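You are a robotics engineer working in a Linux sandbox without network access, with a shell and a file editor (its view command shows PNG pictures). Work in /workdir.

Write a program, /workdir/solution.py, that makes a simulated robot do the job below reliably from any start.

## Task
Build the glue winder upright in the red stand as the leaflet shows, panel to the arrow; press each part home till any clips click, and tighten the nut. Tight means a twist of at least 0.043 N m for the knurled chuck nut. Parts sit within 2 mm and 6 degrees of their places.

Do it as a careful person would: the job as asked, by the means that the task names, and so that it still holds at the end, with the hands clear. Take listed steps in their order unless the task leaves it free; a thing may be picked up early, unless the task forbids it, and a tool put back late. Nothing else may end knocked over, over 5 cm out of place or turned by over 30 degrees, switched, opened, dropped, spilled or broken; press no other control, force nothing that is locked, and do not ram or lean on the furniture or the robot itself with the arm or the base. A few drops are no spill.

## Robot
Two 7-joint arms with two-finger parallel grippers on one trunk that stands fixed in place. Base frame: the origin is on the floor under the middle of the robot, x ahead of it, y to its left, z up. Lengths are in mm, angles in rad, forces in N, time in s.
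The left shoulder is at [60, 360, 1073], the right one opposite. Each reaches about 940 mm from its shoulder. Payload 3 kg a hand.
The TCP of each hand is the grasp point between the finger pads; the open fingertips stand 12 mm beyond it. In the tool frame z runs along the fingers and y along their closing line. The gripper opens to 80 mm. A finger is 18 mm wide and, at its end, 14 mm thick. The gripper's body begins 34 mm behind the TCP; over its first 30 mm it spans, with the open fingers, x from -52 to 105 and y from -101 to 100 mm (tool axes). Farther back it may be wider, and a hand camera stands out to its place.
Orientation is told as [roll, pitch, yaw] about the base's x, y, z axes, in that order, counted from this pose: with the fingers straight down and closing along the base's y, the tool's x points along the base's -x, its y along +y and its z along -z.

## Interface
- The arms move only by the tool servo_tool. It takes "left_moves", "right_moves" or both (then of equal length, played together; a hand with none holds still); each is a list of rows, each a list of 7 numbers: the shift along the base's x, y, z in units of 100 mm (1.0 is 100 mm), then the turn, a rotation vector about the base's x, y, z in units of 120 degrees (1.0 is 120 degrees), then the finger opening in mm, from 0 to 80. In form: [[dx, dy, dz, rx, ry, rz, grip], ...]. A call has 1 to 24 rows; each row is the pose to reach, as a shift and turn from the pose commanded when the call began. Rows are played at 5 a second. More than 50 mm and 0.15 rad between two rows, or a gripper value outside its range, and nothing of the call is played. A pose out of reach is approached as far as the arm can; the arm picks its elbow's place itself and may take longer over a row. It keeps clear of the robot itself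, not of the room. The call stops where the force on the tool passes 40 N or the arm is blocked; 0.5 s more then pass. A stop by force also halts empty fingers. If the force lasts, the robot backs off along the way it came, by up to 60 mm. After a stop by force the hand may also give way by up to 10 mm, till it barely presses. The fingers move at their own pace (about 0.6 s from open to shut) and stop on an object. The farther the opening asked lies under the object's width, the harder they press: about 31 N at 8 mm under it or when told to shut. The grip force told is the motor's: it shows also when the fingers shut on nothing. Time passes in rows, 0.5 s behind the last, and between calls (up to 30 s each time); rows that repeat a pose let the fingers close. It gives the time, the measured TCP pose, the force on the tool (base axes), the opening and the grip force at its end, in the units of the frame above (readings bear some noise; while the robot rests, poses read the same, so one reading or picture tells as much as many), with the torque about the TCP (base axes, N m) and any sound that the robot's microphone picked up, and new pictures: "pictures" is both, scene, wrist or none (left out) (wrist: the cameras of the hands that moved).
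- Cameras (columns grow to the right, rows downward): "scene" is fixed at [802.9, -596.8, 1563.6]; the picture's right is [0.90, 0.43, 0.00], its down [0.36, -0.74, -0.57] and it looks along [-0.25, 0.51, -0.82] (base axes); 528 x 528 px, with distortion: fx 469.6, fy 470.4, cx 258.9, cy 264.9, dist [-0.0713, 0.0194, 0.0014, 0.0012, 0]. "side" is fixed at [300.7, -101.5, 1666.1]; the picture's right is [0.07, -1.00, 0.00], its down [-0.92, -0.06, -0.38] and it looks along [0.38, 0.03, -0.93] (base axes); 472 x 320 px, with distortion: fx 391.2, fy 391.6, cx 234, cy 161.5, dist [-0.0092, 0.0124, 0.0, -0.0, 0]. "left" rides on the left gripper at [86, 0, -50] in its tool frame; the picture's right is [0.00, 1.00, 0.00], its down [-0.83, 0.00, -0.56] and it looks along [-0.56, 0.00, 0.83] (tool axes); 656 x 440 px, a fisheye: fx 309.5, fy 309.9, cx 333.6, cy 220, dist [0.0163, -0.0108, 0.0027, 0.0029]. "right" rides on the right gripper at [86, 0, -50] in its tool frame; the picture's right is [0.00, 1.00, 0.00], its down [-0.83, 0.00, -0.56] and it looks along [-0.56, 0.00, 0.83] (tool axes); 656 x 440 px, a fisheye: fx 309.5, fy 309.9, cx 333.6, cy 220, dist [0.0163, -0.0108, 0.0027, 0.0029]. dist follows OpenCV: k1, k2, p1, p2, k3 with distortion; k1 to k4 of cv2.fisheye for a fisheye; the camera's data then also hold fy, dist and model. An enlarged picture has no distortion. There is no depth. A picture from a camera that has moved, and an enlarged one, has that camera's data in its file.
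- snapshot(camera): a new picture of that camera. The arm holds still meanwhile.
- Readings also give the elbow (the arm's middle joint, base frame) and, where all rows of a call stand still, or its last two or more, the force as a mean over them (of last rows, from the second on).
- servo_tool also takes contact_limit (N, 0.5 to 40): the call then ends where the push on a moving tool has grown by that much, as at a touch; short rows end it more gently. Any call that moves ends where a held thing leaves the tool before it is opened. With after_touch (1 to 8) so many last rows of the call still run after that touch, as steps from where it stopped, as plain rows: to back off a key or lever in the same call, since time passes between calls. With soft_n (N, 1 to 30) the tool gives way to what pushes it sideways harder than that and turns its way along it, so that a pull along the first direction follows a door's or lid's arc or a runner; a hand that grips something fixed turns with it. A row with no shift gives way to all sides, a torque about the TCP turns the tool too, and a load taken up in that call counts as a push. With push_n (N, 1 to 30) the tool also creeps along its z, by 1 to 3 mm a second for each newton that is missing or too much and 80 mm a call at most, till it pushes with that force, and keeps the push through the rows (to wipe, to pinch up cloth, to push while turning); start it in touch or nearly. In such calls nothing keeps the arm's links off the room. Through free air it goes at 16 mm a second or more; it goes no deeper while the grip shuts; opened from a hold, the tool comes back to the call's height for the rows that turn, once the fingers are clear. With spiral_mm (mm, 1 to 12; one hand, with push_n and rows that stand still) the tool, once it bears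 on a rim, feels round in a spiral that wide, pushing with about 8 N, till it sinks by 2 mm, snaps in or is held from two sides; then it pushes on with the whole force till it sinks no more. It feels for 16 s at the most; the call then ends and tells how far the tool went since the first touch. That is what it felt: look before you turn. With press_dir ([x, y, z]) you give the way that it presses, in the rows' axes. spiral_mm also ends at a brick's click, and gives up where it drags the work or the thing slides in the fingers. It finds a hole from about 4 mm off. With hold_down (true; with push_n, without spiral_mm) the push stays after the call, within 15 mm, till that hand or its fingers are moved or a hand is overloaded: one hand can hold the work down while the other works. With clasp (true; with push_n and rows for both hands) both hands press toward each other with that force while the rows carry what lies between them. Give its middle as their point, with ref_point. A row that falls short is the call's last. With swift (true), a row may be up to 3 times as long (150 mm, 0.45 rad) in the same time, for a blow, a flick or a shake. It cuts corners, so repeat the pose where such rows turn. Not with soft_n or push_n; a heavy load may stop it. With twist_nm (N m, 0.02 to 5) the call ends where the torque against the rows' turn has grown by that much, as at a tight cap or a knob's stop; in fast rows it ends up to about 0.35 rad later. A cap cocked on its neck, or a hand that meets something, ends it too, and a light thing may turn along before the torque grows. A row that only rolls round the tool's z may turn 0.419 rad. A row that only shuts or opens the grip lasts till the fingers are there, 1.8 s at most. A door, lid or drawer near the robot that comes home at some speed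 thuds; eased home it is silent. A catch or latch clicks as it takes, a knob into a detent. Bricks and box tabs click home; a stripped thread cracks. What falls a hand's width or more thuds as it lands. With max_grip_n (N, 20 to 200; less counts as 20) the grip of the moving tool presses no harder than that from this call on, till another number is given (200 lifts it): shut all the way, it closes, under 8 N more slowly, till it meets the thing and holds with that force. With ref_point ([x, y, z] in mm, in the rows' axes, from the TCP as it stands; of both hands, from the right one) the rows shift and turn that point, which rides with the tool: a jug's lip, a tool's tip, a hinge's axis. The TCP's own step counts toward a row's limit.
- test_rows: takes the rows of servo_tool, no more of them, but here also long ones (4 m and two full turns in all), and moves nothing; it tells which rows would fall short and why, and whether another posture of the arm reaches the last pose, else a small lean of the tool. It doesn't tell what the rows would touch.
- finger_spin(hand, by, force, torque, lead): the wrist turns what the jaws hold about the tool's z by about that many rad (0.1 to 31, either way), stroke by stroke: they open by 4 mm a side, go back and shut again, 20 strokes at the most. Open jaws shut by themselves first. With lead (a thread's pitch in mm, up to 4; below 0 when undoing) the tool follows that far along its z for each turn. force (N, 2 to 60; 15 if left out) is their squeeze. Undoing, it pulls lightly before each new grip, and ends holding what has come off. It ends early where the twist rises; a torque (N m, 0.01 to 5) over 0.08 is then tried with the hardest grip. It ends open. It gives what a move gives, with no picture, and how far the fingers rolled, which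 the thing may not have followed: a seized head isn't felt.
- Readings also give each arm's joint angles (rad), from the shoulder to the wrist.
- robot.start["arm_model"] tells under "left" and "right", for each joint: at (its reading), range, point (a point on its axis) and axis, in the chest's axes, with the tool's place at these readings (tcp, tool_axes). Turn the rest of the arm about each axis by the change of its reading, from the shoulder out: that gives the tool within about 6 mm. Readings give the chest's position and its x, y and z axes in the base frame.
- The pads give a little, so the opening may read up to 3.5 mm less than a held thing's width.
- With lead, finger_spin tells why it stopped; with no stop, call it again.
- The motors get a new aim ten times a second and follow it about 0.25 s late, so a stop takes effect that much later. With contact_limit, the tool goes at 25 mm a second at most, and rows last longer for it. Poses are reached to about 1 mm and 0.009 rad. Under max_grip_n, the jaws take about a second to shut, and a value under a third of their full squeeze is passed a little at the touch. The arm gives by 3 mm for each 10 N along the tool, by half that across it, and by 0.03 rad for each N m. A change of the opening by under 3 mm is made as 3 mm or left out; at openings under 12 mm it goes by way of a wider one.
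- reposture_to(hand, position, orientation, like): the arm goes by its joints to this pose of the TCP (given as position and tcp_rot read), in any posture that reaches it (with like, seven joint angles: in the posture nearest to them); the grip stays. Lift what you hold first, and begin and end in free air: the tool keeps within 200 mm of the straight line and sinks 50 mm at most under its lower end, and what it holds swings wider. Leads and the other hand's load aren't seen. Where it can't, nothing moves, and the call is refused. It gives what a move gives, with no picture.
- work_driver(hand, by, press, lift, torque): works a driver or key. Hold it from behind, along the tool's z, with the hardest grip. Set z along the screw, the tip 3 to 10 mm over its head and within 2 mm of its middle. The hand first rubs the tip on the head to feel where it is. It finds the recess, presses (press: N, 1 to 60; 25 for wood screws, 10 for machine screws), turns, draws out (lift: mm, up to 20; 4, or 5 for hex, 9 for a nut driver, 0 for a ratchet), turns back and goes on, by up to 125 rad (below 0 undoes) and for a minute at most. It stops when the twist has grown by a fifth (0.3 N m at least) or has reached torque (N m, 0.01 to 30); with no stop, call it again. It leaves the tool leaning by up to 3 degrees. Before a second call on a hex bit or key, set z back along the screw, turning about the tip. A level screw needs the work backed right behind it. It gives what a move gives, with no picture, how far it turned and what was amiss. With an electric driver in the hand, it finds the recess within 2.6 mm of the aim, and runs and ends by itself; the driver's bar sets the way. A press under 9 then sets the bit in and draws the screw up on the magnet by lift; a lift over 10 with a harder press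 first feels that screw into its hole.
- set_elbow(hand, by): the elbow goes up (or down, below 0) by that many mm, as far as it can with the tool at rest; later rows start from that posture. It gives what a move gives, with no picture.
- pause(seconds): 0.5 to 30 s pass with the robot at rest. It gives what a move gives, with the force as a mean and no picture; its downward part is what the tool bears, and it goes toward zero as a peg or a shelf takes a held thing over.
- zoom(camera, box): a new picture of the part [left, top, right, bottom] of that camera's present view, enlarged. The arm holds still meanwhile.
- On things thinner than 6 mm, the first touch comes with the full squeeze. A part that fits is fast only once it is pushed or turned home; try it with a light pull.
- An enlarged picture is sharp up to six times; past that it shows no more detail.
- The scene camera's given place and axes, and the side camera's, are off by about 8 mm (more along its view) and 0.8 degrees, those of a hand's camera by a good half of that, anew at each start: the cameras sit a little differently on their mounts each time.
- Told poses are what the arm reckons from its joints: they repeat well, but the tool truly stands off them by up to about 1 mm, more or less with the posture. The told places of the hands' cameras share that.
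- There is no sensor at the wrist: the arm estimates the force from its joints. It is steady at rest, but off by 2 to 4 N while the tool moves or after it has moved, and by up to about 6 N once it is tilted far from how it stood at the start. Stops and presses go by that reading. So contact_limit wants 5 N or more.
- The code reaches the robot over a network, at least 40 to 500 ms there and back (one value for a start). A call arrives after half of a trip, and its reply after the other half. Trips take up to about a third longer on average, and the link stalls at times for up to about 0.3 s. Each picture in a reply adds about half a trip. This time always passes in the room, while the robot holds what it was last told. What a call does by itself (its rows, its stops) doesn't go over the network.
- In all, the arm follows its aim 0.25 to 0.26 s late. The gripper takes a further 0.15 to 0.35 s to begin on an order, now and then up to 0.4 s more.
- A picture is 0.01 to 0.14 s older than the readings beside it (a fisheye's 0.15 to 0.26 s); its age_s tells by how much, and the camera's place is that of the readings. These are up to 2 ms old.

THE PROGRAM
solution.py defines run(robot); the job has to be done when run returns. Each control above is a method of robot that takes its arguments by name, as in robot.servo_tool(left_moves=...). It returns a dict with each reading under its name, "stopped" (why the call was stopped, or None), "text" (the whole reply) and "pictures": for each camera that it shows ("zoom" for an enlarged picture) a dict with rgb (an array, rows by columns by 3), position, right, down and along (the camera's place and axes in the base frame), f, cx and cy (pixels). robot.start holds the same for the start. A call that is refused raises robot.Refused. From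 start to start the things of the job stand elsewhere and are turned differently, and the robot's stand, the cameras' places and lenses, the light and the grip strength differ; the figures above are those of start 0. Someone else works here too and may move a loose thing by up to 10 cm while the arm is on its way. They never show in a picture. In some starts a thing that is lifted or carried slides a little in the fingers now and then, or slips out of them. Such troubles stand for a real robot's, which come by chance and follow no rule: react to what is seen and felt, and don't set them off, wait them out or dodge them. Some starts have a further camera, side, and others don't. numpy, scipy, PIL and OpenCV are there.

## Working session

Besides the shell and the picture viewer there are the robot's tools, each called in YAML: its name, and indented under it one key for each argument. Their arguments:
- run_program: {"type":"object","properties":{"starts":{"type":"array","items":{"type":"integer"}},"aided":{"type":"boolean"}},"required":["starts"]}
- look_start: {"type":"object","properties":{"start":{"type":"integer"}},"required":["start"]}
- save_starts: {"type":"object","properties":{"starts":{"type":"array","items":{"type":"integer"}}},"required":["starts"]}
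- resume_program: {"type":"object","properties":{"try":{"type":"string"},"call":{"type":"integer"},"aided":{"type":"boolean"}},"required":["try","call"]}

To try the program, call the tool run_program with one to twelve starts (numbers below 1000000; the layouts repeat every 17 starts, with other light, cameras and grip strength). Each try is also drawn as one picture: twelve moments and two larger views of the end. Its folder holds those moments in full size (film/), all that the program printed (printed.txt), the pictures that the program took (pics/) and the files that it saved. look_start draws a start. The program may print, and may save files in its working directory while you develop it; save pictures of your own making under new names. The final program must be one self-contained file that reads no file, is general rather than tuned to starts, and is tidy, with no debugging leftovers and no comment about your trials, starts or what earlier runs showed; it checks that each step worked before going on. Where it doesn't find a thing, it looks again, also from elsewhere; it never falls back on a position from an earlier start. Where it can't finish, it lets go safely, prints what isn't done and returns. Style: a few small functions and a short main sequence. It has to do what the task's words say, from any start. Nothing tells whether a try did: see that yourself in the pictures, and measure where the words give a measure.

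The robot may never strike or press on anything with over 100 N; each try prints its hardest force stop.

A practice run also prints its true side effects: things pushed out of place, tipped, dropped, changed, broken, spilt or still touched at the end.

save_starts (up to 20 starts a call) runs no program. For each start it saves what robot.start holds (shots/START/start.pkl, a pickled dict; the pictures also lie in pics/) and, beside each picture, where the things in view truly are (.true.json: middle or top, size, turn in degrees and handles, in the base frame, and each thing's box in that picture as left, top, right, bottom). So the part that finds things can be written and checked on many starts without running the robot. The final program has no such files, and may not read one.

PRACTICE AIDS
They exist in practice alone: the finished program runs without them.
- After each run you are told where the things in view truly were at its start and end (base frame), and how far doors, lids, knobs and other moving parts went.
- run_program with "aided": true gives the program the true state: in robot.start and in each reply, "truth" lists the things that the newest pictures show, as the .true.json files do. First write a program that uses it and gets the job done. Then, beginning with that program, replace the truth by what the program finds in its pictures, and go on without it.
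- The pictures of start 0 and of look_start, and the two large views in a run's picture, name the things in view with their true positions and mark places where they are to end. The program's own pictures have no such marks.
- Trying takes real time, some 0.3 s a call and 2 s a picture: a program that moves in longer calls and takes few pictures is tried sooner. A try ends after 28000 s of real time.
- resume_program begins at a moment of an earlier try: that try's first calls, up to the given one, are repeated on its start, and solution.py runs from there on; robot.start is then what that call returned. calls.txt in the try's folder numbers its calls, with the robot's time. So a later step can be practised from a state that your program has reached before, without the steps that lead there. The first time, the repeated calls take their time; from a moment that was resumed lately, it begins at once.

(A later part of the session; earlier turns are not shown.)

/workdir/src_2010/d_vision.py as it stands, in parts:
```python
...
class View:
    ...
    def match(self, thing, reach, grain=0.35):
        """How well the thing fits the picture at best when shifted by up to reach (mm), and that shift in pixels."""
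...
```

```bash
cd /workdir; cat dev/v.py; sed -n 158,170p runs/043_start92/calls.txt | cut -c1-330; ls runs/043_start92 | head -40; python3 dev/v.py 043_start92 153 167; sed -n 1,97p src/c_models.py | grep -n -A12 "cell sleeve"
```

```text
import sys,cv2,numpy as np,glob
r=sys.argv[1]; ims=[cv2.imread(glob.glob(f'/workdir/runs/{r}/d{int(n):03d}_*.jpg')[0]) for n in sys.argv[2:]]
if len(ims)>2:
    if len(ims)%2: ims.append(0*ims[0])
    im=cv2.resize(np.vstack([np.hstack(ims[i:i+2]) for i in range(0,len(ims),2)]),None,fx=.72,fy=.72,interpolation=cv2.INTER_AREA)
else: im=np.vstack(ims)
cv2.imwrite('/tmp/a.jpg',im)
158 345.0 s servo_tool
159 346.1 s servo_tool
160 347.2 s servo_tool
161 348.3 s servo_tool
162 349.4 s servo_tool
163 351.2 s servo_tool
164 352.7 s servo_tool
165 354.6 s servo_tool
166 354.8 s zoom
167 355.1 s zoom
168 360.9 s servo_tool
169 364.6 s servo_tool
170 364.8 s zoom
calls.txt
cp_bearing.pkl
cp_cell.pkl
cp_cell_sleeve.pkl
cp_clear_round_stand.pkl
cp_contact_board.pkl
cp_control_board.pkl
cp_gearbox.pkl
cp_housing.pkl
cp_motor.pkl
cp_motor_mount.pkl
cp_survey.pkl
cp_tail_piece.pkl
cp_withdraw.pkl
d067_m.jpg
d067_m.pkl
d088_m.jpg
d088_m.pkl
d098_s.jpg
d098_s.pkl
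d101_s.jpg
d101_s.pkl
d111_s.jpg
d111_s.pkl
d116_m.jpg
d116_m.pkl
d125_s.jpg
d125_s.pkl
d128_s.jpg
d128_s.pkl
d136_s.jpg
d136_s.pkl
d141_m.jpg
d141_m.pkl
d150_s.jpg
d150_s.pkl
d153_s.jpg
d153_s.pkl
d167_s.jpg
d167_s.pkl
41:    "cell sleeve": Shape(
42-        solid("white", (0, 17), (0, 25, 18.75, 0), (27.1, 25, 18.75, 0), (27.1, 17), "any", (0, 17)),
43-        *at_pins("white", (27.1, 2.45), (40.4, 2.45), (41.8, 1), (41.8, 0))),
44-    "cell": Shape(solid(
45-        "green", (0, 0), (0, 16.45), (27.75, 16.45), "red", (32.3, 16.45), (32.3, 6), "steel", (33.8, 6), (33.8, 0))),
46-    "control board": Shape(
47-        solid("green", (0, 0), (0, 26.6, 19.4, 0.7), (2.45, 26.6, 19.4, 0.7), (2.45, 8, 8, 0),
48-              "black", (2.75, 8, 8, 0), (2.75, 0)),
49-        *at_pins("green", (2.45, 3), (0, 3))),
50-    "motor mount": Shape(
51-        solid("orange", (0, 0), (0, 26.4, 19.25, 1.15), (13.9, 26.4, 19.25, 1.15), (13.9, 16, 12.5, 1),
52-              (5, 16, 12.5, 1), (5, 0)),
53-        *at_pins("orange", (13.9, 3.05), (0, 3.05))),
```

```bash
cd /workdir; cat src/c_models.py; cat dev/harness.py dev/harness2.py
```

```text
# ---------------------------------------------------------------- the kit and the gripper

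def slab(z, wide, near, far):
    return outline(z, wide, far - near, 0) + (0, (near + far) / 2, 0)


def block(low, high, colour="steel"):
    size, foot = np.subtract(high, low), np.add(high, low)[:2] / 2
    return solid(colour, (0, 0), (0, *size[:2], 0), (size[2], *size[:2], 0), (size[2], 0), at=shift(*foot, low[2]))


def post(x, y, width, height):
    return solid("any", (0, width), (height, width), (height, 0), at=shift(x, y))


def at_pins(*profile):
    return [solid(*profile, at=shift(x=x)) for x in (-10.6, 10.6)]


def housing_shape():
    tube, bore, front = (32, 26, 4), (28.8, 22.8, 2.5), shift(y=-13) @ turn(X, 90)
    ribs = [item for z in np.arange(5.1, 21, 3) for item in ((z - 0.3, *tube), "any", (z + 0.3, *tube), "grey")]
    return Shape(solid("grey", (0, *bore), (0, *tube), *ribs, (90, *tube), (90, *bore), "any", (0, *bore)),
                 patch("black", [(-9.8, 26.7), (9.8, 26.7), (9.8, 84.6), (-9.8, 84.6)], front),
                 *[patch("blue", outline(0, 12), front @ shift(y=z, z=0.3)) for z in (37, 75)], dots=1200)


STAND = Shape(
    solid("red", (0, 70, 70, 6.1), (12.45, 70, 70, 6.1), (13.25, 68.4, 68.4, 5.3), (13.25, 44.6, 38.6, 10.1),
          (19.25, 44.6, 38.6, 10.1), (19.25, 32.45, 26.45, 4), (13.3, 32.45, 26.45, 4), (13.3, 0)),
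    patch("white", [(-26, -22.1), (-19, -32.2), (-12, -22.1)], shift(z=13.25)), dots=900)

SHAPES = {
    "tail piece": Shape(solid(
        "black", (0, 0), (0, 32, 26, 4), (6.1, 32, 26, 4), (7.1, 30, 24, 3), (7.1, 28.4, 22.4, 2.7),
        (13.1, 28.4, 22.4, 2.7), (13.1, 25.9, 19.9, 1.5), (7.1, 25.9, 19.9, 1.5), (7.1, 0))),
    "contact board": Shape(solid(
        "blue", (0, 0), (0, 24.95, 19.15, 0.6), (2.3, 24.95, 19.15, 0.6), (2.3, 8.8), "steel", (3, 5.3), (3.2, 0))),
    "cell sleeve": Shape(
        solid("white", (0, 17), (0, 25, 18.75, 0), (27.1, 25, 18.75, 0), (27.1, 17), "any", (0, 17)),
        *at_pins("white", (27.1, 2.45), (40.4, 2.45), (41.8, 1), (41.8, 0))),
    "cell": Shape(solid(
        "green", (0, 0), (0, 16.45), (27.75, 16.45), "red", (32.3, 16.45), (32.3, 6), "steel", (33.8, 6), (33.8, 0))),
    "control board": Shape(
        solid("green", (0, 0), (0, 26.6, 19.4, 0.7), (2.45, 26.6, 19.4, 0.7), (2.45, 8, 8, 0),
              "black", (2.75, 8, 8, 0), (2.75, 0)),
        *at_pins("green", (2.45, 3), (0, 3))),
    "motor mount": Shape(
        solid("orange", (0, 0), (0, 26.4, 19.25, 1.15), (13.9, 26.4, 19.25, 1.15), (13.9, 16, 12.5, 1),
              (5, 16, 12.5, 1), (5, 0)),
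        *at_pins("orange", (13.9, 3.05), (0, 3.05))),
    "motor": Shape(solid(
        "black", (0, 0), (0, 15.45, 12.05, 3.5), (2.5, 15.45, 12.05, 3.5), "steel", (20.35, 15.45, 12.05, 3.5),
        (20.85, 14.45, 11.05, 3), (20.85, 4), "gold", (22.85, 4), (22.85, 0))),
    "gearbox": Shape(solid(
        "gold", (0, 0), (0, 18.4, 14.9, 2.7), (18.35, 18.4, 14.9, 2.7), (18.35, 3),
        "steel", (42.3, 3), (43.4, 1.6), (43.4, 0))),
    "bearing": Shape(solid(
        "steel", (0, 4.8), (0, 12.7), (5.2, 12.7), (5.2, 10.05), "blue", (5.2, 6.55), "steel", (5.2, 4.8), (0, 4.8))),
    "housing": housing_shape(),
    "nose piece": Shape(solid(
        "black", (0, 4.4), (0, 28.3, 22.25, 3), (5.85, 28.3, 22.25, 3), (5.85, 32, 26, 4), (9.9, 32, 26, 4),
        (10.9, 30, 24, 3), (10.9, 10.3), "steel", (10.9, 4.4), "black", (0, 4.4))),
    "chuck body": Shape(solid(
        "gold", (0, 5), (0, 12.65), (10, 12.65), (10, 9.1), (18.7, 9.1), (18.7, 5.5), (0, 5))),
    "collet": Shape(solid(
        "steel", (0, 0), (0, 4.9), (9.45, 4.9), "copper", (9.45, 6.3), (13.15, 6.3), (13.15, 3.85), (11, 2.2), (11, 0))),
    "rod": Shape(solid("steel", (0, 0), (0, 1.86), (89.7, 1.86), (94.2, 1.45), (94.2, 0))),
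    "nut": Shape(solid("blue", (0, 9), (0, 15.95), (15.6, 15.95), (15.6, 5.6), (14.6, 3), (0, 9))),
}

FINGER = Shape(
    solid("black", slab(-4.9, 0, 5, 5), slab(-4.9, 17.1, 0, 9.45), slab(10.45, 17.1, 0, 9.45), slab(12.5, 10.65, 0, 9.45),
          slab(12.5, 0, 5, 5)),
    solid("white", slab(-4.9, 17.1, 9.45, 14.4), slab(10.45, 17.1, 9.45, 14.2), slab(12.5, 10.65, 9.45, 14.2),
          slab(12.5, 0, 12, 12)),
    solid("white", slab(-37.2, 19.7, 17.8, 28.4), slab(-22.05, 21, 17.4, 25.1), slab(-4.9, 17.1, 8.15, 15.65)),
    solid("white", slab(-37.2, 19.7, 11.5, 17.8), slab(-23.2, 21, 11.5, 17.4), slab(-22.05, 20.3, 12.7, 17.4),
          slab(-22.05, 0, 15, 15)), spacing=0.7)
FINGERS_WHITE = np.array([0.88, 1, 1.07])  # as a camera without a colour cast shows it
PAD = np.array([[-8.7, 0, -4.7], [-8.7, 0, 10.3], [-5.8, 0, 12.55], [5.8, 0, 12.55], [8.7, 0, 10.3], [8.7, 0, -4.7]])
HAND = np.array([[(-21, -102, -100), (21, 102, -34)], [(-53, -20, -78), (-20, 20, -41)], [(70, -14, -84), (97, 14, -46)],
                 [(97, -14, -78), (108, 14, -55)], [(20, -9, -100), (80, 9, -66)], [(-46, -46, -150), (46, 46, -100)]], float)
PALM = Shape(*[block(*box) for box in HAND[:2]], spacing=50)

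ROD_IN_HOLDER = Shape(solid("grey", (0, 13), (24, 13), (24, 3)), solid("any", (24, 1.86), (94.2, 1.86), (94.2, 0)))
BOLTS = Shape(block((-11, -53, 0), (11, 53, 3)), *[post(0, y, 9, 7) for y in (-44.5, 44.5)], dots=500)
BOARD = Shape(solid("any", (0, 140, 260, 6), (5, 140, 260, 6), (5, 0)), spacing=4)
POSTS = {"left board": Shape(post(35, -98, 12, 12.5), post(-35, 30, 12, 12.5), dots=150),
         "right board": Shape(post(-35, -97, 10, 12.5), post(35, -97, 16, 10), post(35, -38, 17, 12), post(-35, 97, 13, 29))}
LEAFLET = Shape(solid("any", (-2, 0), (-2, 420, 326, 0), (0, 420, 326, 0), (0, 0), at=turn(X, 54) @ shift(y=163)),
                patch("white", [(-210, 0), (210, 0), (210, 10), (-210, 10)], turn(X, 54)), spacing=8, dots=2500)
NEXT_KIT = Shape(block((270, 6, 0), (372, 98, 5)), block((288, 30, 5), (352, 78, 24)), block((420, 22, 0), (560, 85, 35)),
                 solid("any", slab(0, 440, 168, 400), slab(270, 440, 364, 400), at=shift(x=488)), spacing=100, dots=4000)
WALL = Shape(block((-1000, 510, 0), (1000, 512, 700)), spacing=1000, dots=1500)


import pickle, time, os, sys
np.set_printoptions(precision=2, suppress=True, linewidth=170)
def truth(o):
    t=o.get('truth'); t=t['things'] if isinstance(t,dict) else t
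    return {x['name']:x for x in t or []}
_vi=View.__init__
def _init(s,picture,*a,**k): _vi(s,picture,*a,**k); s.rgb=picture['rgb']
View.__init__=_init
def pack(v): return dict(pic=dict(rgb=v.rgb,f=v.focal,cx=v.centre[0],cy=v.centre[1]),carrier=v.carrier,mount=v.mount.pose)
def unpack(d): return View(d['pic'],d['carrier'],d['mount'])
def draw(view,things,scale=1):
    im=view.rgb.copy()
    if scale!=1: im=cv2.resize(im,None,fx=scale,fy=scale,interpolation=cv2.INTER_CUBIC)
    for t,col in zip(things,itertools.cycle([(255,0,255),(255,255,0),(0,255,255)])):
        ids,w=view.edges(t); u=(view.pixels(apply(t.pose,t.shape.points[ids]))+.5)*scale-.5
        for p in u: cv2.circle(im,(int(p[0]*16),int(p[1]*16)),14,col,-1,cv2.LINE_AA,4)
    return np.ascontiguousarray(im[::-1,::-1] if view.camera[2,1]>0 else im)
def sheet(ims,out,cols=3,size=560,labels=None):
    ims=[cv2.resize(i,(size,size),interpolation=cv2.INTER_AREA) for i in ims]
    for i,l in zip(ims,labels or []): cv2.putText(i,str(l),(4,16),0,.5,(255,255,0),1,cv2.LINE_AA)
    while len(ims)%cols: ims.append(np.zeros_like(ims[0]))
    cv2.imwrite(out,np.vstack([np.hstack(ims[i:i+cols]) for i in range(0,len(ims),cols)])[...,::-1])
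def six(p): return np.r_[p[:3,3],np.degrees(Rotation.from_matrix(p[:3,:3]).as_rotvec())]
LONG={'tail piece':'tail piece','blue contact board':'contact board','round cell':'cell','green control board':'control board','drive motor':'motor','gearbox':'gearbox','ball bearing':'bearing','winding rod':'rod','cell sleeve':'cell sleeve','motor mount':'motor mount','tool housing':'housing','nose piece':'nose piece','chuck body':'chuck body','knurled chuck nut':'nut','collet':'collet'}
ALLSH={**SHAPES,**POSTS,'stand':STAND,'bolts':BOLTS,'leaflet':LEAFLET,'next kit':NEXT_KIT,'wall':WALL}
def freeze(room): return dict(tints=[a.tint for a in room.arms],things={n:t.pose.copy() for n,t in room.things.items()},built=list(room.built),table=room.table,misses=dict(room.misses),aims=[a.aim for a in room.arms],grasps=[a.grasp and {**vars(a.grasp),'part':a.grasp.part.name} for a in room.arms],arms=[(a.mount,a.grip,None if a.load is None else ([n for n in SHAPES if SHAPES[n] is a.load.shape][0],a.load.pose)) for a in room.arms])
def thaw(room,f):
    room.things={n:Thing(ALLSH[n],p.copy()) for n,p in f['things'].items()}; room.built=list(f['built']); room.table=f['table']; room.misses=dict(f['misses'])
    for a,t in zip(room.arms,f.get('tints',())): a.tint=t
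    for a,(m,g,l) in zip(room.arms,f['arms']): a.mount,a.grip,a.load=m,g,l and Thing(SHAPES[l[0]],l[1])
    for a,g in zip(room.arms,f.get('grasps',())): 
        if isinstance(g,dict): a.grasp=Grasp.__new__(Grasp); vars(a.grasp).update(g,part=PARTS[g['part']])
def note(*a): pass
def label(g):
    p=g.pose; side=heading(p[:3,1])-90; tilt=np.degrees(np.arctan2(-(turn(Z,-side)@p)[0,2],-p[2,2]))
    return ('end' if abs(p[2,1])>.5 else '%d/%d'%(round(side)%360,round(tilt)))+('L%dS%d'%(g.lean,g.skew) if g.lean or g.skew else '')


import builtins, re, resource
START=int(re.findall(r'start(\d+)',os.getcwd())[-1]) if 'start' in os.getcwd() else -1
def note(*a):
    with open('log.txt','a') as f: builtins.print(*a,file=f)
class Proxy:
    def __init__(s,robot,start=None,calls=0): s.r=robot; s.start=start or robot.start; s.calls=calls; s.Refused=robot.Refused; s.last=robot.start; s.truth={}
    def __getattr__(s,name):
        f=getattr(s.r,name)
        def g(**k):
            s.calls+=1; o=f(**k); s.last=o
            if o.get('truth'): s.truth.update({LONG.get(n,n):t for n,t in truth(o).items()})
            if name!='zoom':
                with open('joints.txt','a') as fj: builtins.print(s.calls,name[:5],*[x for sd in ('left','right') if sd+'_moves' in k or k.get('hand')==sd for x in (sd,np.round(o[sd+'_joint angles'],2),np.round(o[sd+'_position']),np.round(o[sd+'_elbow']))],sys._getframe(2).f_code.co_name,sys._getframe(3).f_code.co_name,file=fj)
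                extra=[l for l in o['text'].split('\n') if not re.match(r'(left_|right_|chest|t:|truth)',l) and l.strip()]
                extra=[l for l in extra if not re.match(r'(left|right) joints allow|stops so far',l)]
                if extra or o.get('stopped'): note('   #',s.calls,name,('|'.join(extra) or o.get('stopped'))[:400])
            return o
        return g
LOOKS=[]; NDUMP=[0]
_look=Room.look
def _l(s,*a,**k): v=_look(s,*a,**k); LOOKS.append(v); del LOOKS[:-4]; return v
Room.look=_l
def dump(tag,views,things,P):
    f='d%03d_%s'%(P.calls,tag.replace(' ','_'))
    sheet([draw(v,things) for v in views],f+'.jpg',cols=len(views),size=640)
    pickle.dump(dict(views=[pack(v) for v in views],things=[([n for n in ALLSH if ALLSH[n] is t.shape][0],t.pose.copy()) for t in things],arms=[(a.tool,a.width) for a in ROOM[0].arms]),open(f+'.pkl','wb'))
ROOM=[]
def checkpoint(room,P,tag,**more):
    st={k:v for k,v in P.start.items() if k!='truth'}
    pickle.dump(dict(calls=P.calls,room=freeze(room),start=st,**more),open('cp_%s.pkl'%tag.replace(' ','_'),'wb')); note('checkpoint',tag,'call',P.calls,'t',P.last.get('t'),'cpu %.0f'%time.process_time(),'MB',resource.getrusage(0).ru_maxrss//1024)
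def begin(robot):
    import signal
    def boom(*a): raise SystemExit('WATCHDOG')
    signal.signal(signal.SIGALRM,boom); signal.alarm(globals().get('WATCH',900))
    f='/workdir/dev/resume%d.pkl'%START
    if robot.start['t']>0.5:
        c=pickle.load(open(f,'rb')); P=Proxy(robot,c['start'],c['calls']); room=Room(P); thaw(room,c['room'])
        for i,a in enumerate(room.arms): a.read(robot.start); a.aim=c['room']['aims'][i] if distance(c['room']['aims'][i],a.tool)<3 else (note('REPLAY DIVERGED'),a.tool)[1]
    else: c=None; P=Proxy(robot); room=Room(P)
    ROOM[:]=[room]
    return P,room,c
def versus(P,name,thing):
    t=P.truth.get(name)
    return '' if t is None else 'vs truth %s yaw %.1f tilt %.1f'%(thing.middle-t['centre'],t['yaw'],t['tilt'])
def use(P,room):
    g=globals()
    m0,s0=g['measure'],g['sight']
    def m1(room,move):
        th=room.things[move.grasp.part.name]; was=th.pose.copy(); ok=m0(room,move)
        note(' measure',move.grasp.part.name,ok,'moved',th.middle-apply(was,th.shape.middle),'%.1f'%angle(was,th.pose),six(th.pose),'low %.2f'%(th.dots[:,2].min()-room.floor(th.middle)),versus(P,move.grasp.part.name,th))
        dump('m',LOOKS[-2:],[th],P); return ok
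    def s1(room,arm,thing,*a,**k):
        was=thing.pose.copy(); S=room.things['stand'].pose.copy(); r=s0(room,arm,thing,*a,**k); S1=room.things['stand'].pose
        note(' sight',P.calls,'moved',six(inverse(was)@thing.pose),'build',(S1-S)[:3,3],'in stand',six(inverse(S1)@thing.pose),'last',six(inverse(S1)@room.things[[n for n in room.built if n in room.things][-1]].pose),np.round(r,2)[:2] if np.ndim(r) else '%.2f'%r)
        dump('s',LOOKS[-2:],[thing]+[room.things[n] for n in room.built[::-1] if n in room.things and room.things[n] is not thing][:2],P); return r
    g['measure'],g['sight']=m1,s1
```

View /tmp/a.jpg

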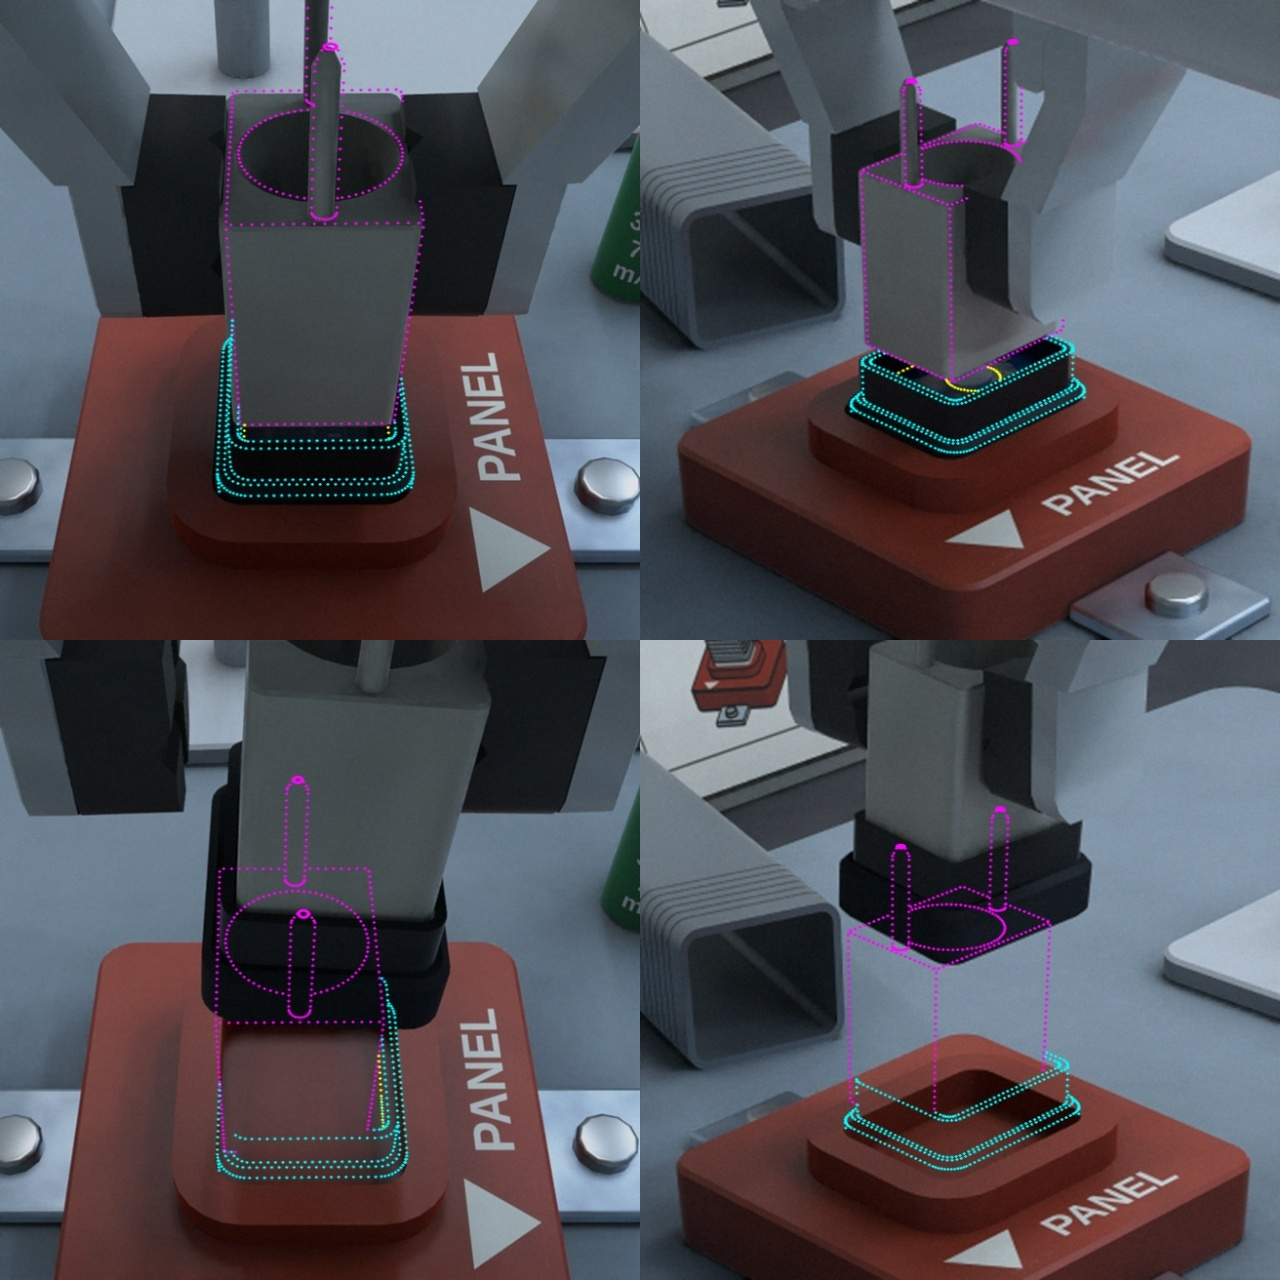

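```bash
cd /workdir; grep -E "^(15[0-9]|16[0-9]) " runs/043_start92/joints.txt; grep -h -B0 -A0 "^cell sleeve" runs/04[0-3]*/log.txt | sort | uniq -c | sort -rn | head -30
```

```text
151 servo left [ 0.21  1.06  0.48  1.25 -0.52  0.95  0.01] [700. -28. 794.] [ 356.  257. 1164.] steer descend
154 servo left [ 0.22  1.08  0.48  1.23 -0.52  0.96  0.01] [701. -28. 790.] [ 357.  254. 1159.] steer enter
155 servo left [ 0.22  1.07  0.48  1.23 -0.52  0.96  0.01] [701. -28. 794.] [ 356.  254. 1162.] go enter
156 servo left [ 0.22  1.07  0.48  1.23 -0.52  0.96  0.01] [700. -28. 789.] [ 357.  254. 1160.] steer enter
157 servo left [ 0.22  1.08  0.48  1.23 -0.52  0.96  0.01] [700. -28. 788.] [ 357.  254. 1159.] press push_in
158 servo left [ 0.22  1.07  0.48  1.24 -0.52  0.95  0.01] [700. -28. 788.] [ 357.  254. 1159.] press push_in
159 servo left [ 0.22  1.07  0.48  1.24 -0.53  0.94  0.01] [700. -28. 788.] [ 357.  254. 1160.] press push_in
160 servo left [ 0.22  1.07  0.48  1.24 -0.52  0.94  0.01] [700. -28. 788.] [ 357.  255. 1160.] press push_in
161 servo left [ 0.22  1.07  0.48  1.25 -0.53  0.94  0.01] [700. -28. 788.] [ 357.  255. 1160.] press push_in
162 servo left [ 0.22  1.07  0.47  1.25 -0.53  0.93  0.01] [700. -28. 787.] [ 357.  255. 1160.] press push_in
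163 servo left [ 0.23  1.08  0.47  1.22 -0.52  0.96  0.  ] [700. -28. 787.] [ 357.  253. 1158.] press push_in
164 servo left [ 0.22  1.08  0.47  1.22 -0.52  0.96  0.  ] [701. -28. 787.] [ 357.  253. 1158.] go set_grip
165 servo left [ 0.21  1.01  0.49  1.25 -0.5   1.   -0.  ] [700. -28. 826.] [ 351.  257. 1180.] rise let_go
168 servo left [-0.62 -0.49  0.25  2.48  0.13  1.14 -0.46] [ 436.  495. 1097.] [   8.  297. 1389.] try_move park
169 servo right [ 0.23  0.74  0.16  1.67 -0.15  0.74 -0.17] [ 694. -116.  816.] [ 323. -286. 1251.] try_move <genexpr>
     48 --
     16 cell sleeve left 90/60 last []
      8 cell sleeve left 270/-45 last []
      6 cell sleeve left 0/0 last []
      4 cell sleeve left 270/-50 last []
      2 cell sleeve right 90/60L-8S0 stopover [481.26  78.05 741.12   0.     0.     0.  ] []
      2 cell sleeve right 90/60L-8S0 stopover [481.02  78.04 739.71   0.     0.     0.  ] []
      2 cell sleeve right 90/60L-8S0 stopover [480.78  77.29 739.22   0.     0.     0.  ] []
      2 cell sleeve right 90/120 stopover [425.73  27.37 754.32  87.75 -23.51 -23.51] []
      2 cell sleeve right 270/-45 last []
      2 cell sleeve right 270/-120 stopover [417.78   0.54 754.32   0.   127.28 127.28] []
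      2 cell sleeve left 270/-45 last ['motor']
      1 cell sleeve left 270/-45 last ['housing']
```

```bash
cd /workdir; grep -h "of 18.8" runs/0[34]*/log.txt; echo; grep -h SEATED runs/04[0-3]*/log.txt | python3 -c "
import sys,re,collections
d=collections.defaultdict(list)
for l in sys.stdin:
    m=re.match(r'SEATED (.*?) \[(.*?)\] (\S+)',l); v=list(map(float,m[2].split())); d[m[1]].append((v[2],float(m[3])))
for k,v in d.items(): print(k,len(v),'z',sorted(round(a,1) for a,_ in v)[:4],'shown',sorted(b for _,b in v)[:5])
"; cat src/d_wsearch.py; cat dev/lib.py; ls dev; sed -n 1,24p runs/043_start71/log.txt | cut -c1-200
```

```text
  width 19.1 of 18.8 29.1
  width 18.9 of 18.8 41.1
  width 18.7 of 18.8 33.0
  width 18.9 of 18.8 28.2

tail piece 18 z [0.1, 0.1, 0.1, 0.1] shown [0.53, 0.54, 0.54, 0.56, 0.56]
contact board 18 z [-0.3, -0.2, -0.1, -0.1] shown [0.32, 0.33, 0.34, 0.38, 0.4]
cell sleeve 20 z [-0.6, -0.2, -0.2, -0.2] shown [0.07, 0.36, 0.39, 0.4, 0.4]
cell 18 z [-6.4, 0.0, -0.0, 0.0] shown [0.25, 0.44, 0.45, 0.46, 0.47]
control board 18 z [-10.3, -0.1, -0.1, -0.1] shown [0.62, 0.62, 0.63, 0.63, 0.64]
motor mount 19 z [-10.8, -10.8, -0.1, 0.1] shown [0.51, 0.53, 0.58, 0.6, 0.6]
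motor 18 z [0.0, 0.0, 0.0, 0.0] shown [0.55, 0.56, 0.56, 0.56, 0.56]
gearbox 18 z [-0.2, -0.1, -0.1, -0.1] shown [0.4, 0.43, 0.47, 0.52, 0.52]
bearing 19 z [-1.2, -0.7, -0.5, -0.5] shown [0.38, 0.39, 0.4, 0.45, 0.48]
housing 18 z [-7.5, -7.5, 0.0, 0.1] shown [0.51, 0.52, 0.55, 0.55, 0.56]
nose piece 18 z [-3.3, -2.3, 0.6, 0.6] shown [0.1, 0.17, 0.5, 0.53, 0.54]
chuck body 19 z [0.4, 0.4, 0.4, 0.4] shown [0.42, 0.43, 0.43, 0.43, 0.45]
collet 14 z [0.1, 0.1, 0.1, 0.1] shown [0.32, 0.35, 0.37, 0.37, 0.4]
rod 14 z [-0.2, -0.2, -0.2, -0.1] shown [0.4, 0.41, 0.55, 0.57, 0.58]
nut 39 z [-2.6, -2.5, -2.4, -2.4] shown [0.24, 0.41, 0.43, 0.46, 0.46]


# ---------------------------------------------------------------- finding things

def resting(shape, rest, yaw, at):
    """The shape with its weight over the point and its lowest spot at that height."""
    dots = apply(turn(Z, yaw) @ rest, shape.dots)
    return Thing(shape, shift(*(at - np.r_[dots[:, :2].mean(axis=0), dots[:, 2].min()])) @ turn(Z, yaw) @ rest)


def turned(thing, degrees):
    """The thing, turned about the vertical through its middle."""
    return Thing(thing.shape, about(thing.middle, turn(Z, degrees)) @ thing.pose)


def likely_places(view, size, colour, height):
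    """Points at this height where the picture has the colour and edges that run in more than one direction."""
    scale = view.scale(view.point_at(np.array(view.image.shape[1::-1]) / 2, height))
    maps, shrink = view.evidence(0.7 * scale)
    blurred = np.array([cv2.GaussianBlur(np.float32(each) / 255, (0, 0), size * scale * shrink)
                        for each in (*maps[:SLANTS], maps[SLANTS + list(COLOURS).index(colour)])])
    heat = np.minimum(blurred[:SLANTS // 2], blurred[SLANTS // 2:SLANTS]).mean(axis=0) * np.minimum(blurred[-1] * 8, 1)
    peaks = np.argwhere((heat == cv2.dilate(heat, np.ones((9, 9)))) & (heat > 0.006))
    places = np.reshape([view.point_at((peak[::-1] + 0.5) / shrink, height)
                         for peak in peaks[np.argsort(-heat[tuple(peaks.T)])]], (-1, 3))
    return places[view.shows(places)]


def best_match(view, things, reach, grain):
    """That of the things which fits the view best when shifted level by up to reach, so shifted, with its score."""
    (score, offset), thing = max(((view.match(thing, reach, grain), thing) for thing in things), key=lambda pair: pair[0][0])
    place = view.point_at(view.pixels(thing.middle) + offset, thing.middle[2])
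    return score, Thing(thing.shape, pose(place - thing.middle) @ thing.pose)


def confirm(thing, views, play=(3, 3, 8), lean=6):
    """Fits the thing to all views that show it, the first one first, and tells how well it shows in them."""
    def loose():
        return {thing: slack(pose(thing.middle), play, (lean, lean, 6))}

    fit([(views[0], thing)], loose(), widths=(1.2, 0.8, 0.6, 0.4))
    views = [view for view in views if view.shows(thing.dots[::5], thing).mean() > 0.6]
    if not views:
        return 0.0
    cameras = {view.mount: slack(view.mount.pose, 0.5, 0.05) for view in views}
    shares = fit([(view, thing) for view in views], {**loose(), **cameras}, (np.max(play), 2))
    for mount, (was, _) in cameras.items():
        mount.pose = was
    return np.mean(np.nan_to_num(shares) * [view.colour_share(thing) for view in views]) * (1 if len(views) > 1 else 0.8)


def search(views, shape, colour, stances, height, allowed=lambda point: True, effort=1, mark=None):
    """The likeliest poses of the shape in these views, for some (rest, yaw), each with its score and the best first.

    The mark is the height up to which it catches the eye, if not all of it does."""
    things, matches, found = [resting(shape, rest, yaw, height * Z) for rest, yaw in stances], [], []
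    striking = shape.dots if mark is None else shape.dots[shape.dots[:, 2] < mark]
    spots = [apply(thing.pose, striking.mean(axis=0)) for thing in things]
    size = np.linalg.norm(apply(things[-1].pose, striking)[:, :2].std(axis=0))
    for view in views:
        places = filter(allowed, likely_places(view, np.clip(size / 2, 3, 9), colour, height))
        for place in itertools.islice(places, effort * max(3, 20 // len(stances))):
            there = [Thing(shape, pose(view.point_at(view.pixels(place), spot[2]) - spot) @ thing.pose)
                     for spot, thing in zip(spots, things)]
            matches.append((*best_match(view, there, 4 + size, max(size / 20, 0.6)), view))
    for score, thing, view in sorted(matches, key=lambda match: -match[0])[:6 * effort]:
        if score > 0.15 and not any(good > 0.35 and np.linalg.norm(thing.middle - other.middle) < 12 for good, other in found):
            found.append((confirm(thing, [view] + [other for other in views if other is not view]), thing))
    return sorted(found, key=lambda pair: -pair[0])
import glob
for f in sorted(glob.glob('/workdir/src/[a-x]_*.py'))+['/workdir/dev/harness.py']: exec(compile(open(f).read(),f,'exec'))
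F.pkl
P0.pkl
base0.py
bench.py
bench2.py
board.py
cal1.pkl
cal1.py
cal2.pkl
cal2.py
cal3.py
col1.pkl
col1.py
crop1.py
det1.py
det2.py
det3.py
det4.py
dims.py
dry.py
dryall.sh
dryw.py
e1.py
e10.py
e11.py
e2.py
e3.py
e4.py
e5.py
e6.py
e7.py
e8.py
e9.py
fcal.py
final.sh
fit3.pkl
fitdims.py
fliph.py
fliptest.py
harness.py
harness2.py
heldshare.py
kit.py
knock.py
lay.py
layouts.pkl
leaf.py
leans.py
lib.py
m1.py
m2.py
m3.py
mk.sh
mont.py
mtest.py
n.py
paneltest.py
plan1.py
plan2.py
plan3.py
raw.py
rect.py
res.sh
resume0.pkl
resume35.pkl
resume58.pkl
resurvey.py
rib.py
rodtest.py
room18.pkl
room19.pkl
room20.pkl
room21.pkl
room22.pkl
room23.pkl
room24.pkl
room25.pkl
room26.pkl
room29.pkl
room31.pkl
room33.pkl
seatshare.py
specs.py
stands.py
tiles.py
tiles2.py
tri.py
tri2.py
tri3.py
tri4.py
tri5.py
tri6.py
tri7.py
tumble.py
v.py
w.py
why.py
why2.py
why3.py
missing ['collet']
TRUTH 
checkpoint survey call 263 t None cpu 134 MB 715
TRUTH 
checkpoint clear_round_stand call 263 t None cpu 134 MB 715
tail piece left 180/0 last []
  shown 0.47
 measure tail piece True moved [-0.44  0.26  1.56] 0.6 [623.28 192.3  740.61   0.     0.    74.02] low 1.27 vs truth [0.28 0.3  0.16] yaw 74.0 tilt 0.0
tail piece left 180/0 last []
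    home_in [0.22 0.   2.04] [ 1.1 -0.8  1.6] None
    home_in [ 0.32  0.   -0.36] [ 0.6 -2.2  1.7] None
    home_in [0.02 0.   0.24] [ 1.3 -2.2  1.7] None
  width 21.3 of 22.4 29.9
 sight 277 moved [-0.19 -0.07 -0.33 -0.14 -0.31 -0.  ] build [0.11 0.1  0.83] in stand [   0.2     0.09   26.51   -0.56    0.3  -179.89] last [0. 0. 0. 0. 0. 0.] 0.47
 sight 280 moved [ 0.06  0.    0.02  0.03 -0.08 -0.03] build [-0.11  0.16  0.18] in stand [  0.58  -0.39  23.05   0.23   0.47 179.62] last [0. 0. 0. 0. 0. 0.] 0.52
  peck stand [  -0.05   -0.06   17.05    0.4    -0.02 -179.92] h -2.20 [ 1.8 -1.1  0.9]
   press from 2.95
   press gone [-0.2 -0.1 -2.8] lag [-0.04 -0.46  0.5 ] [-1.7 -0.9  0.2] 21.3 0.3
   press gone [ 0.  -0.2 -3.1] lag [ 0.02 -0.63  2.7 ] [-2.4 -0.2  3.3] 21.3 0.3
   press gone [ 0.  -0.3 -3.1] lag [ 0.69 -1.05  4.58] [-1.8  0.   7.3] 21.3 0.2
   press gone [-0.2 -0.3 -3.1] lag [ 0.96 -1.39  5.78] [-0.3 -2.2  8.4] 21.3 0.3
 sight 290 moved [-0.18 -0.2   0.    0.05 -0.25 -0.02] build [ 0.2  -0.14 -0.23] in stand [  -0.3    -0.3    14.18   -0.18   -0.   -179.94] last [0. 0. 0. 0. 0. 0.] 0.56
SEATED tail piece [  -0.3    -0.3     0.08   -0.18   -0.   -179.94] 0.56 
TRUTH tail [ 0.  -0.6 20.9]/0
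```

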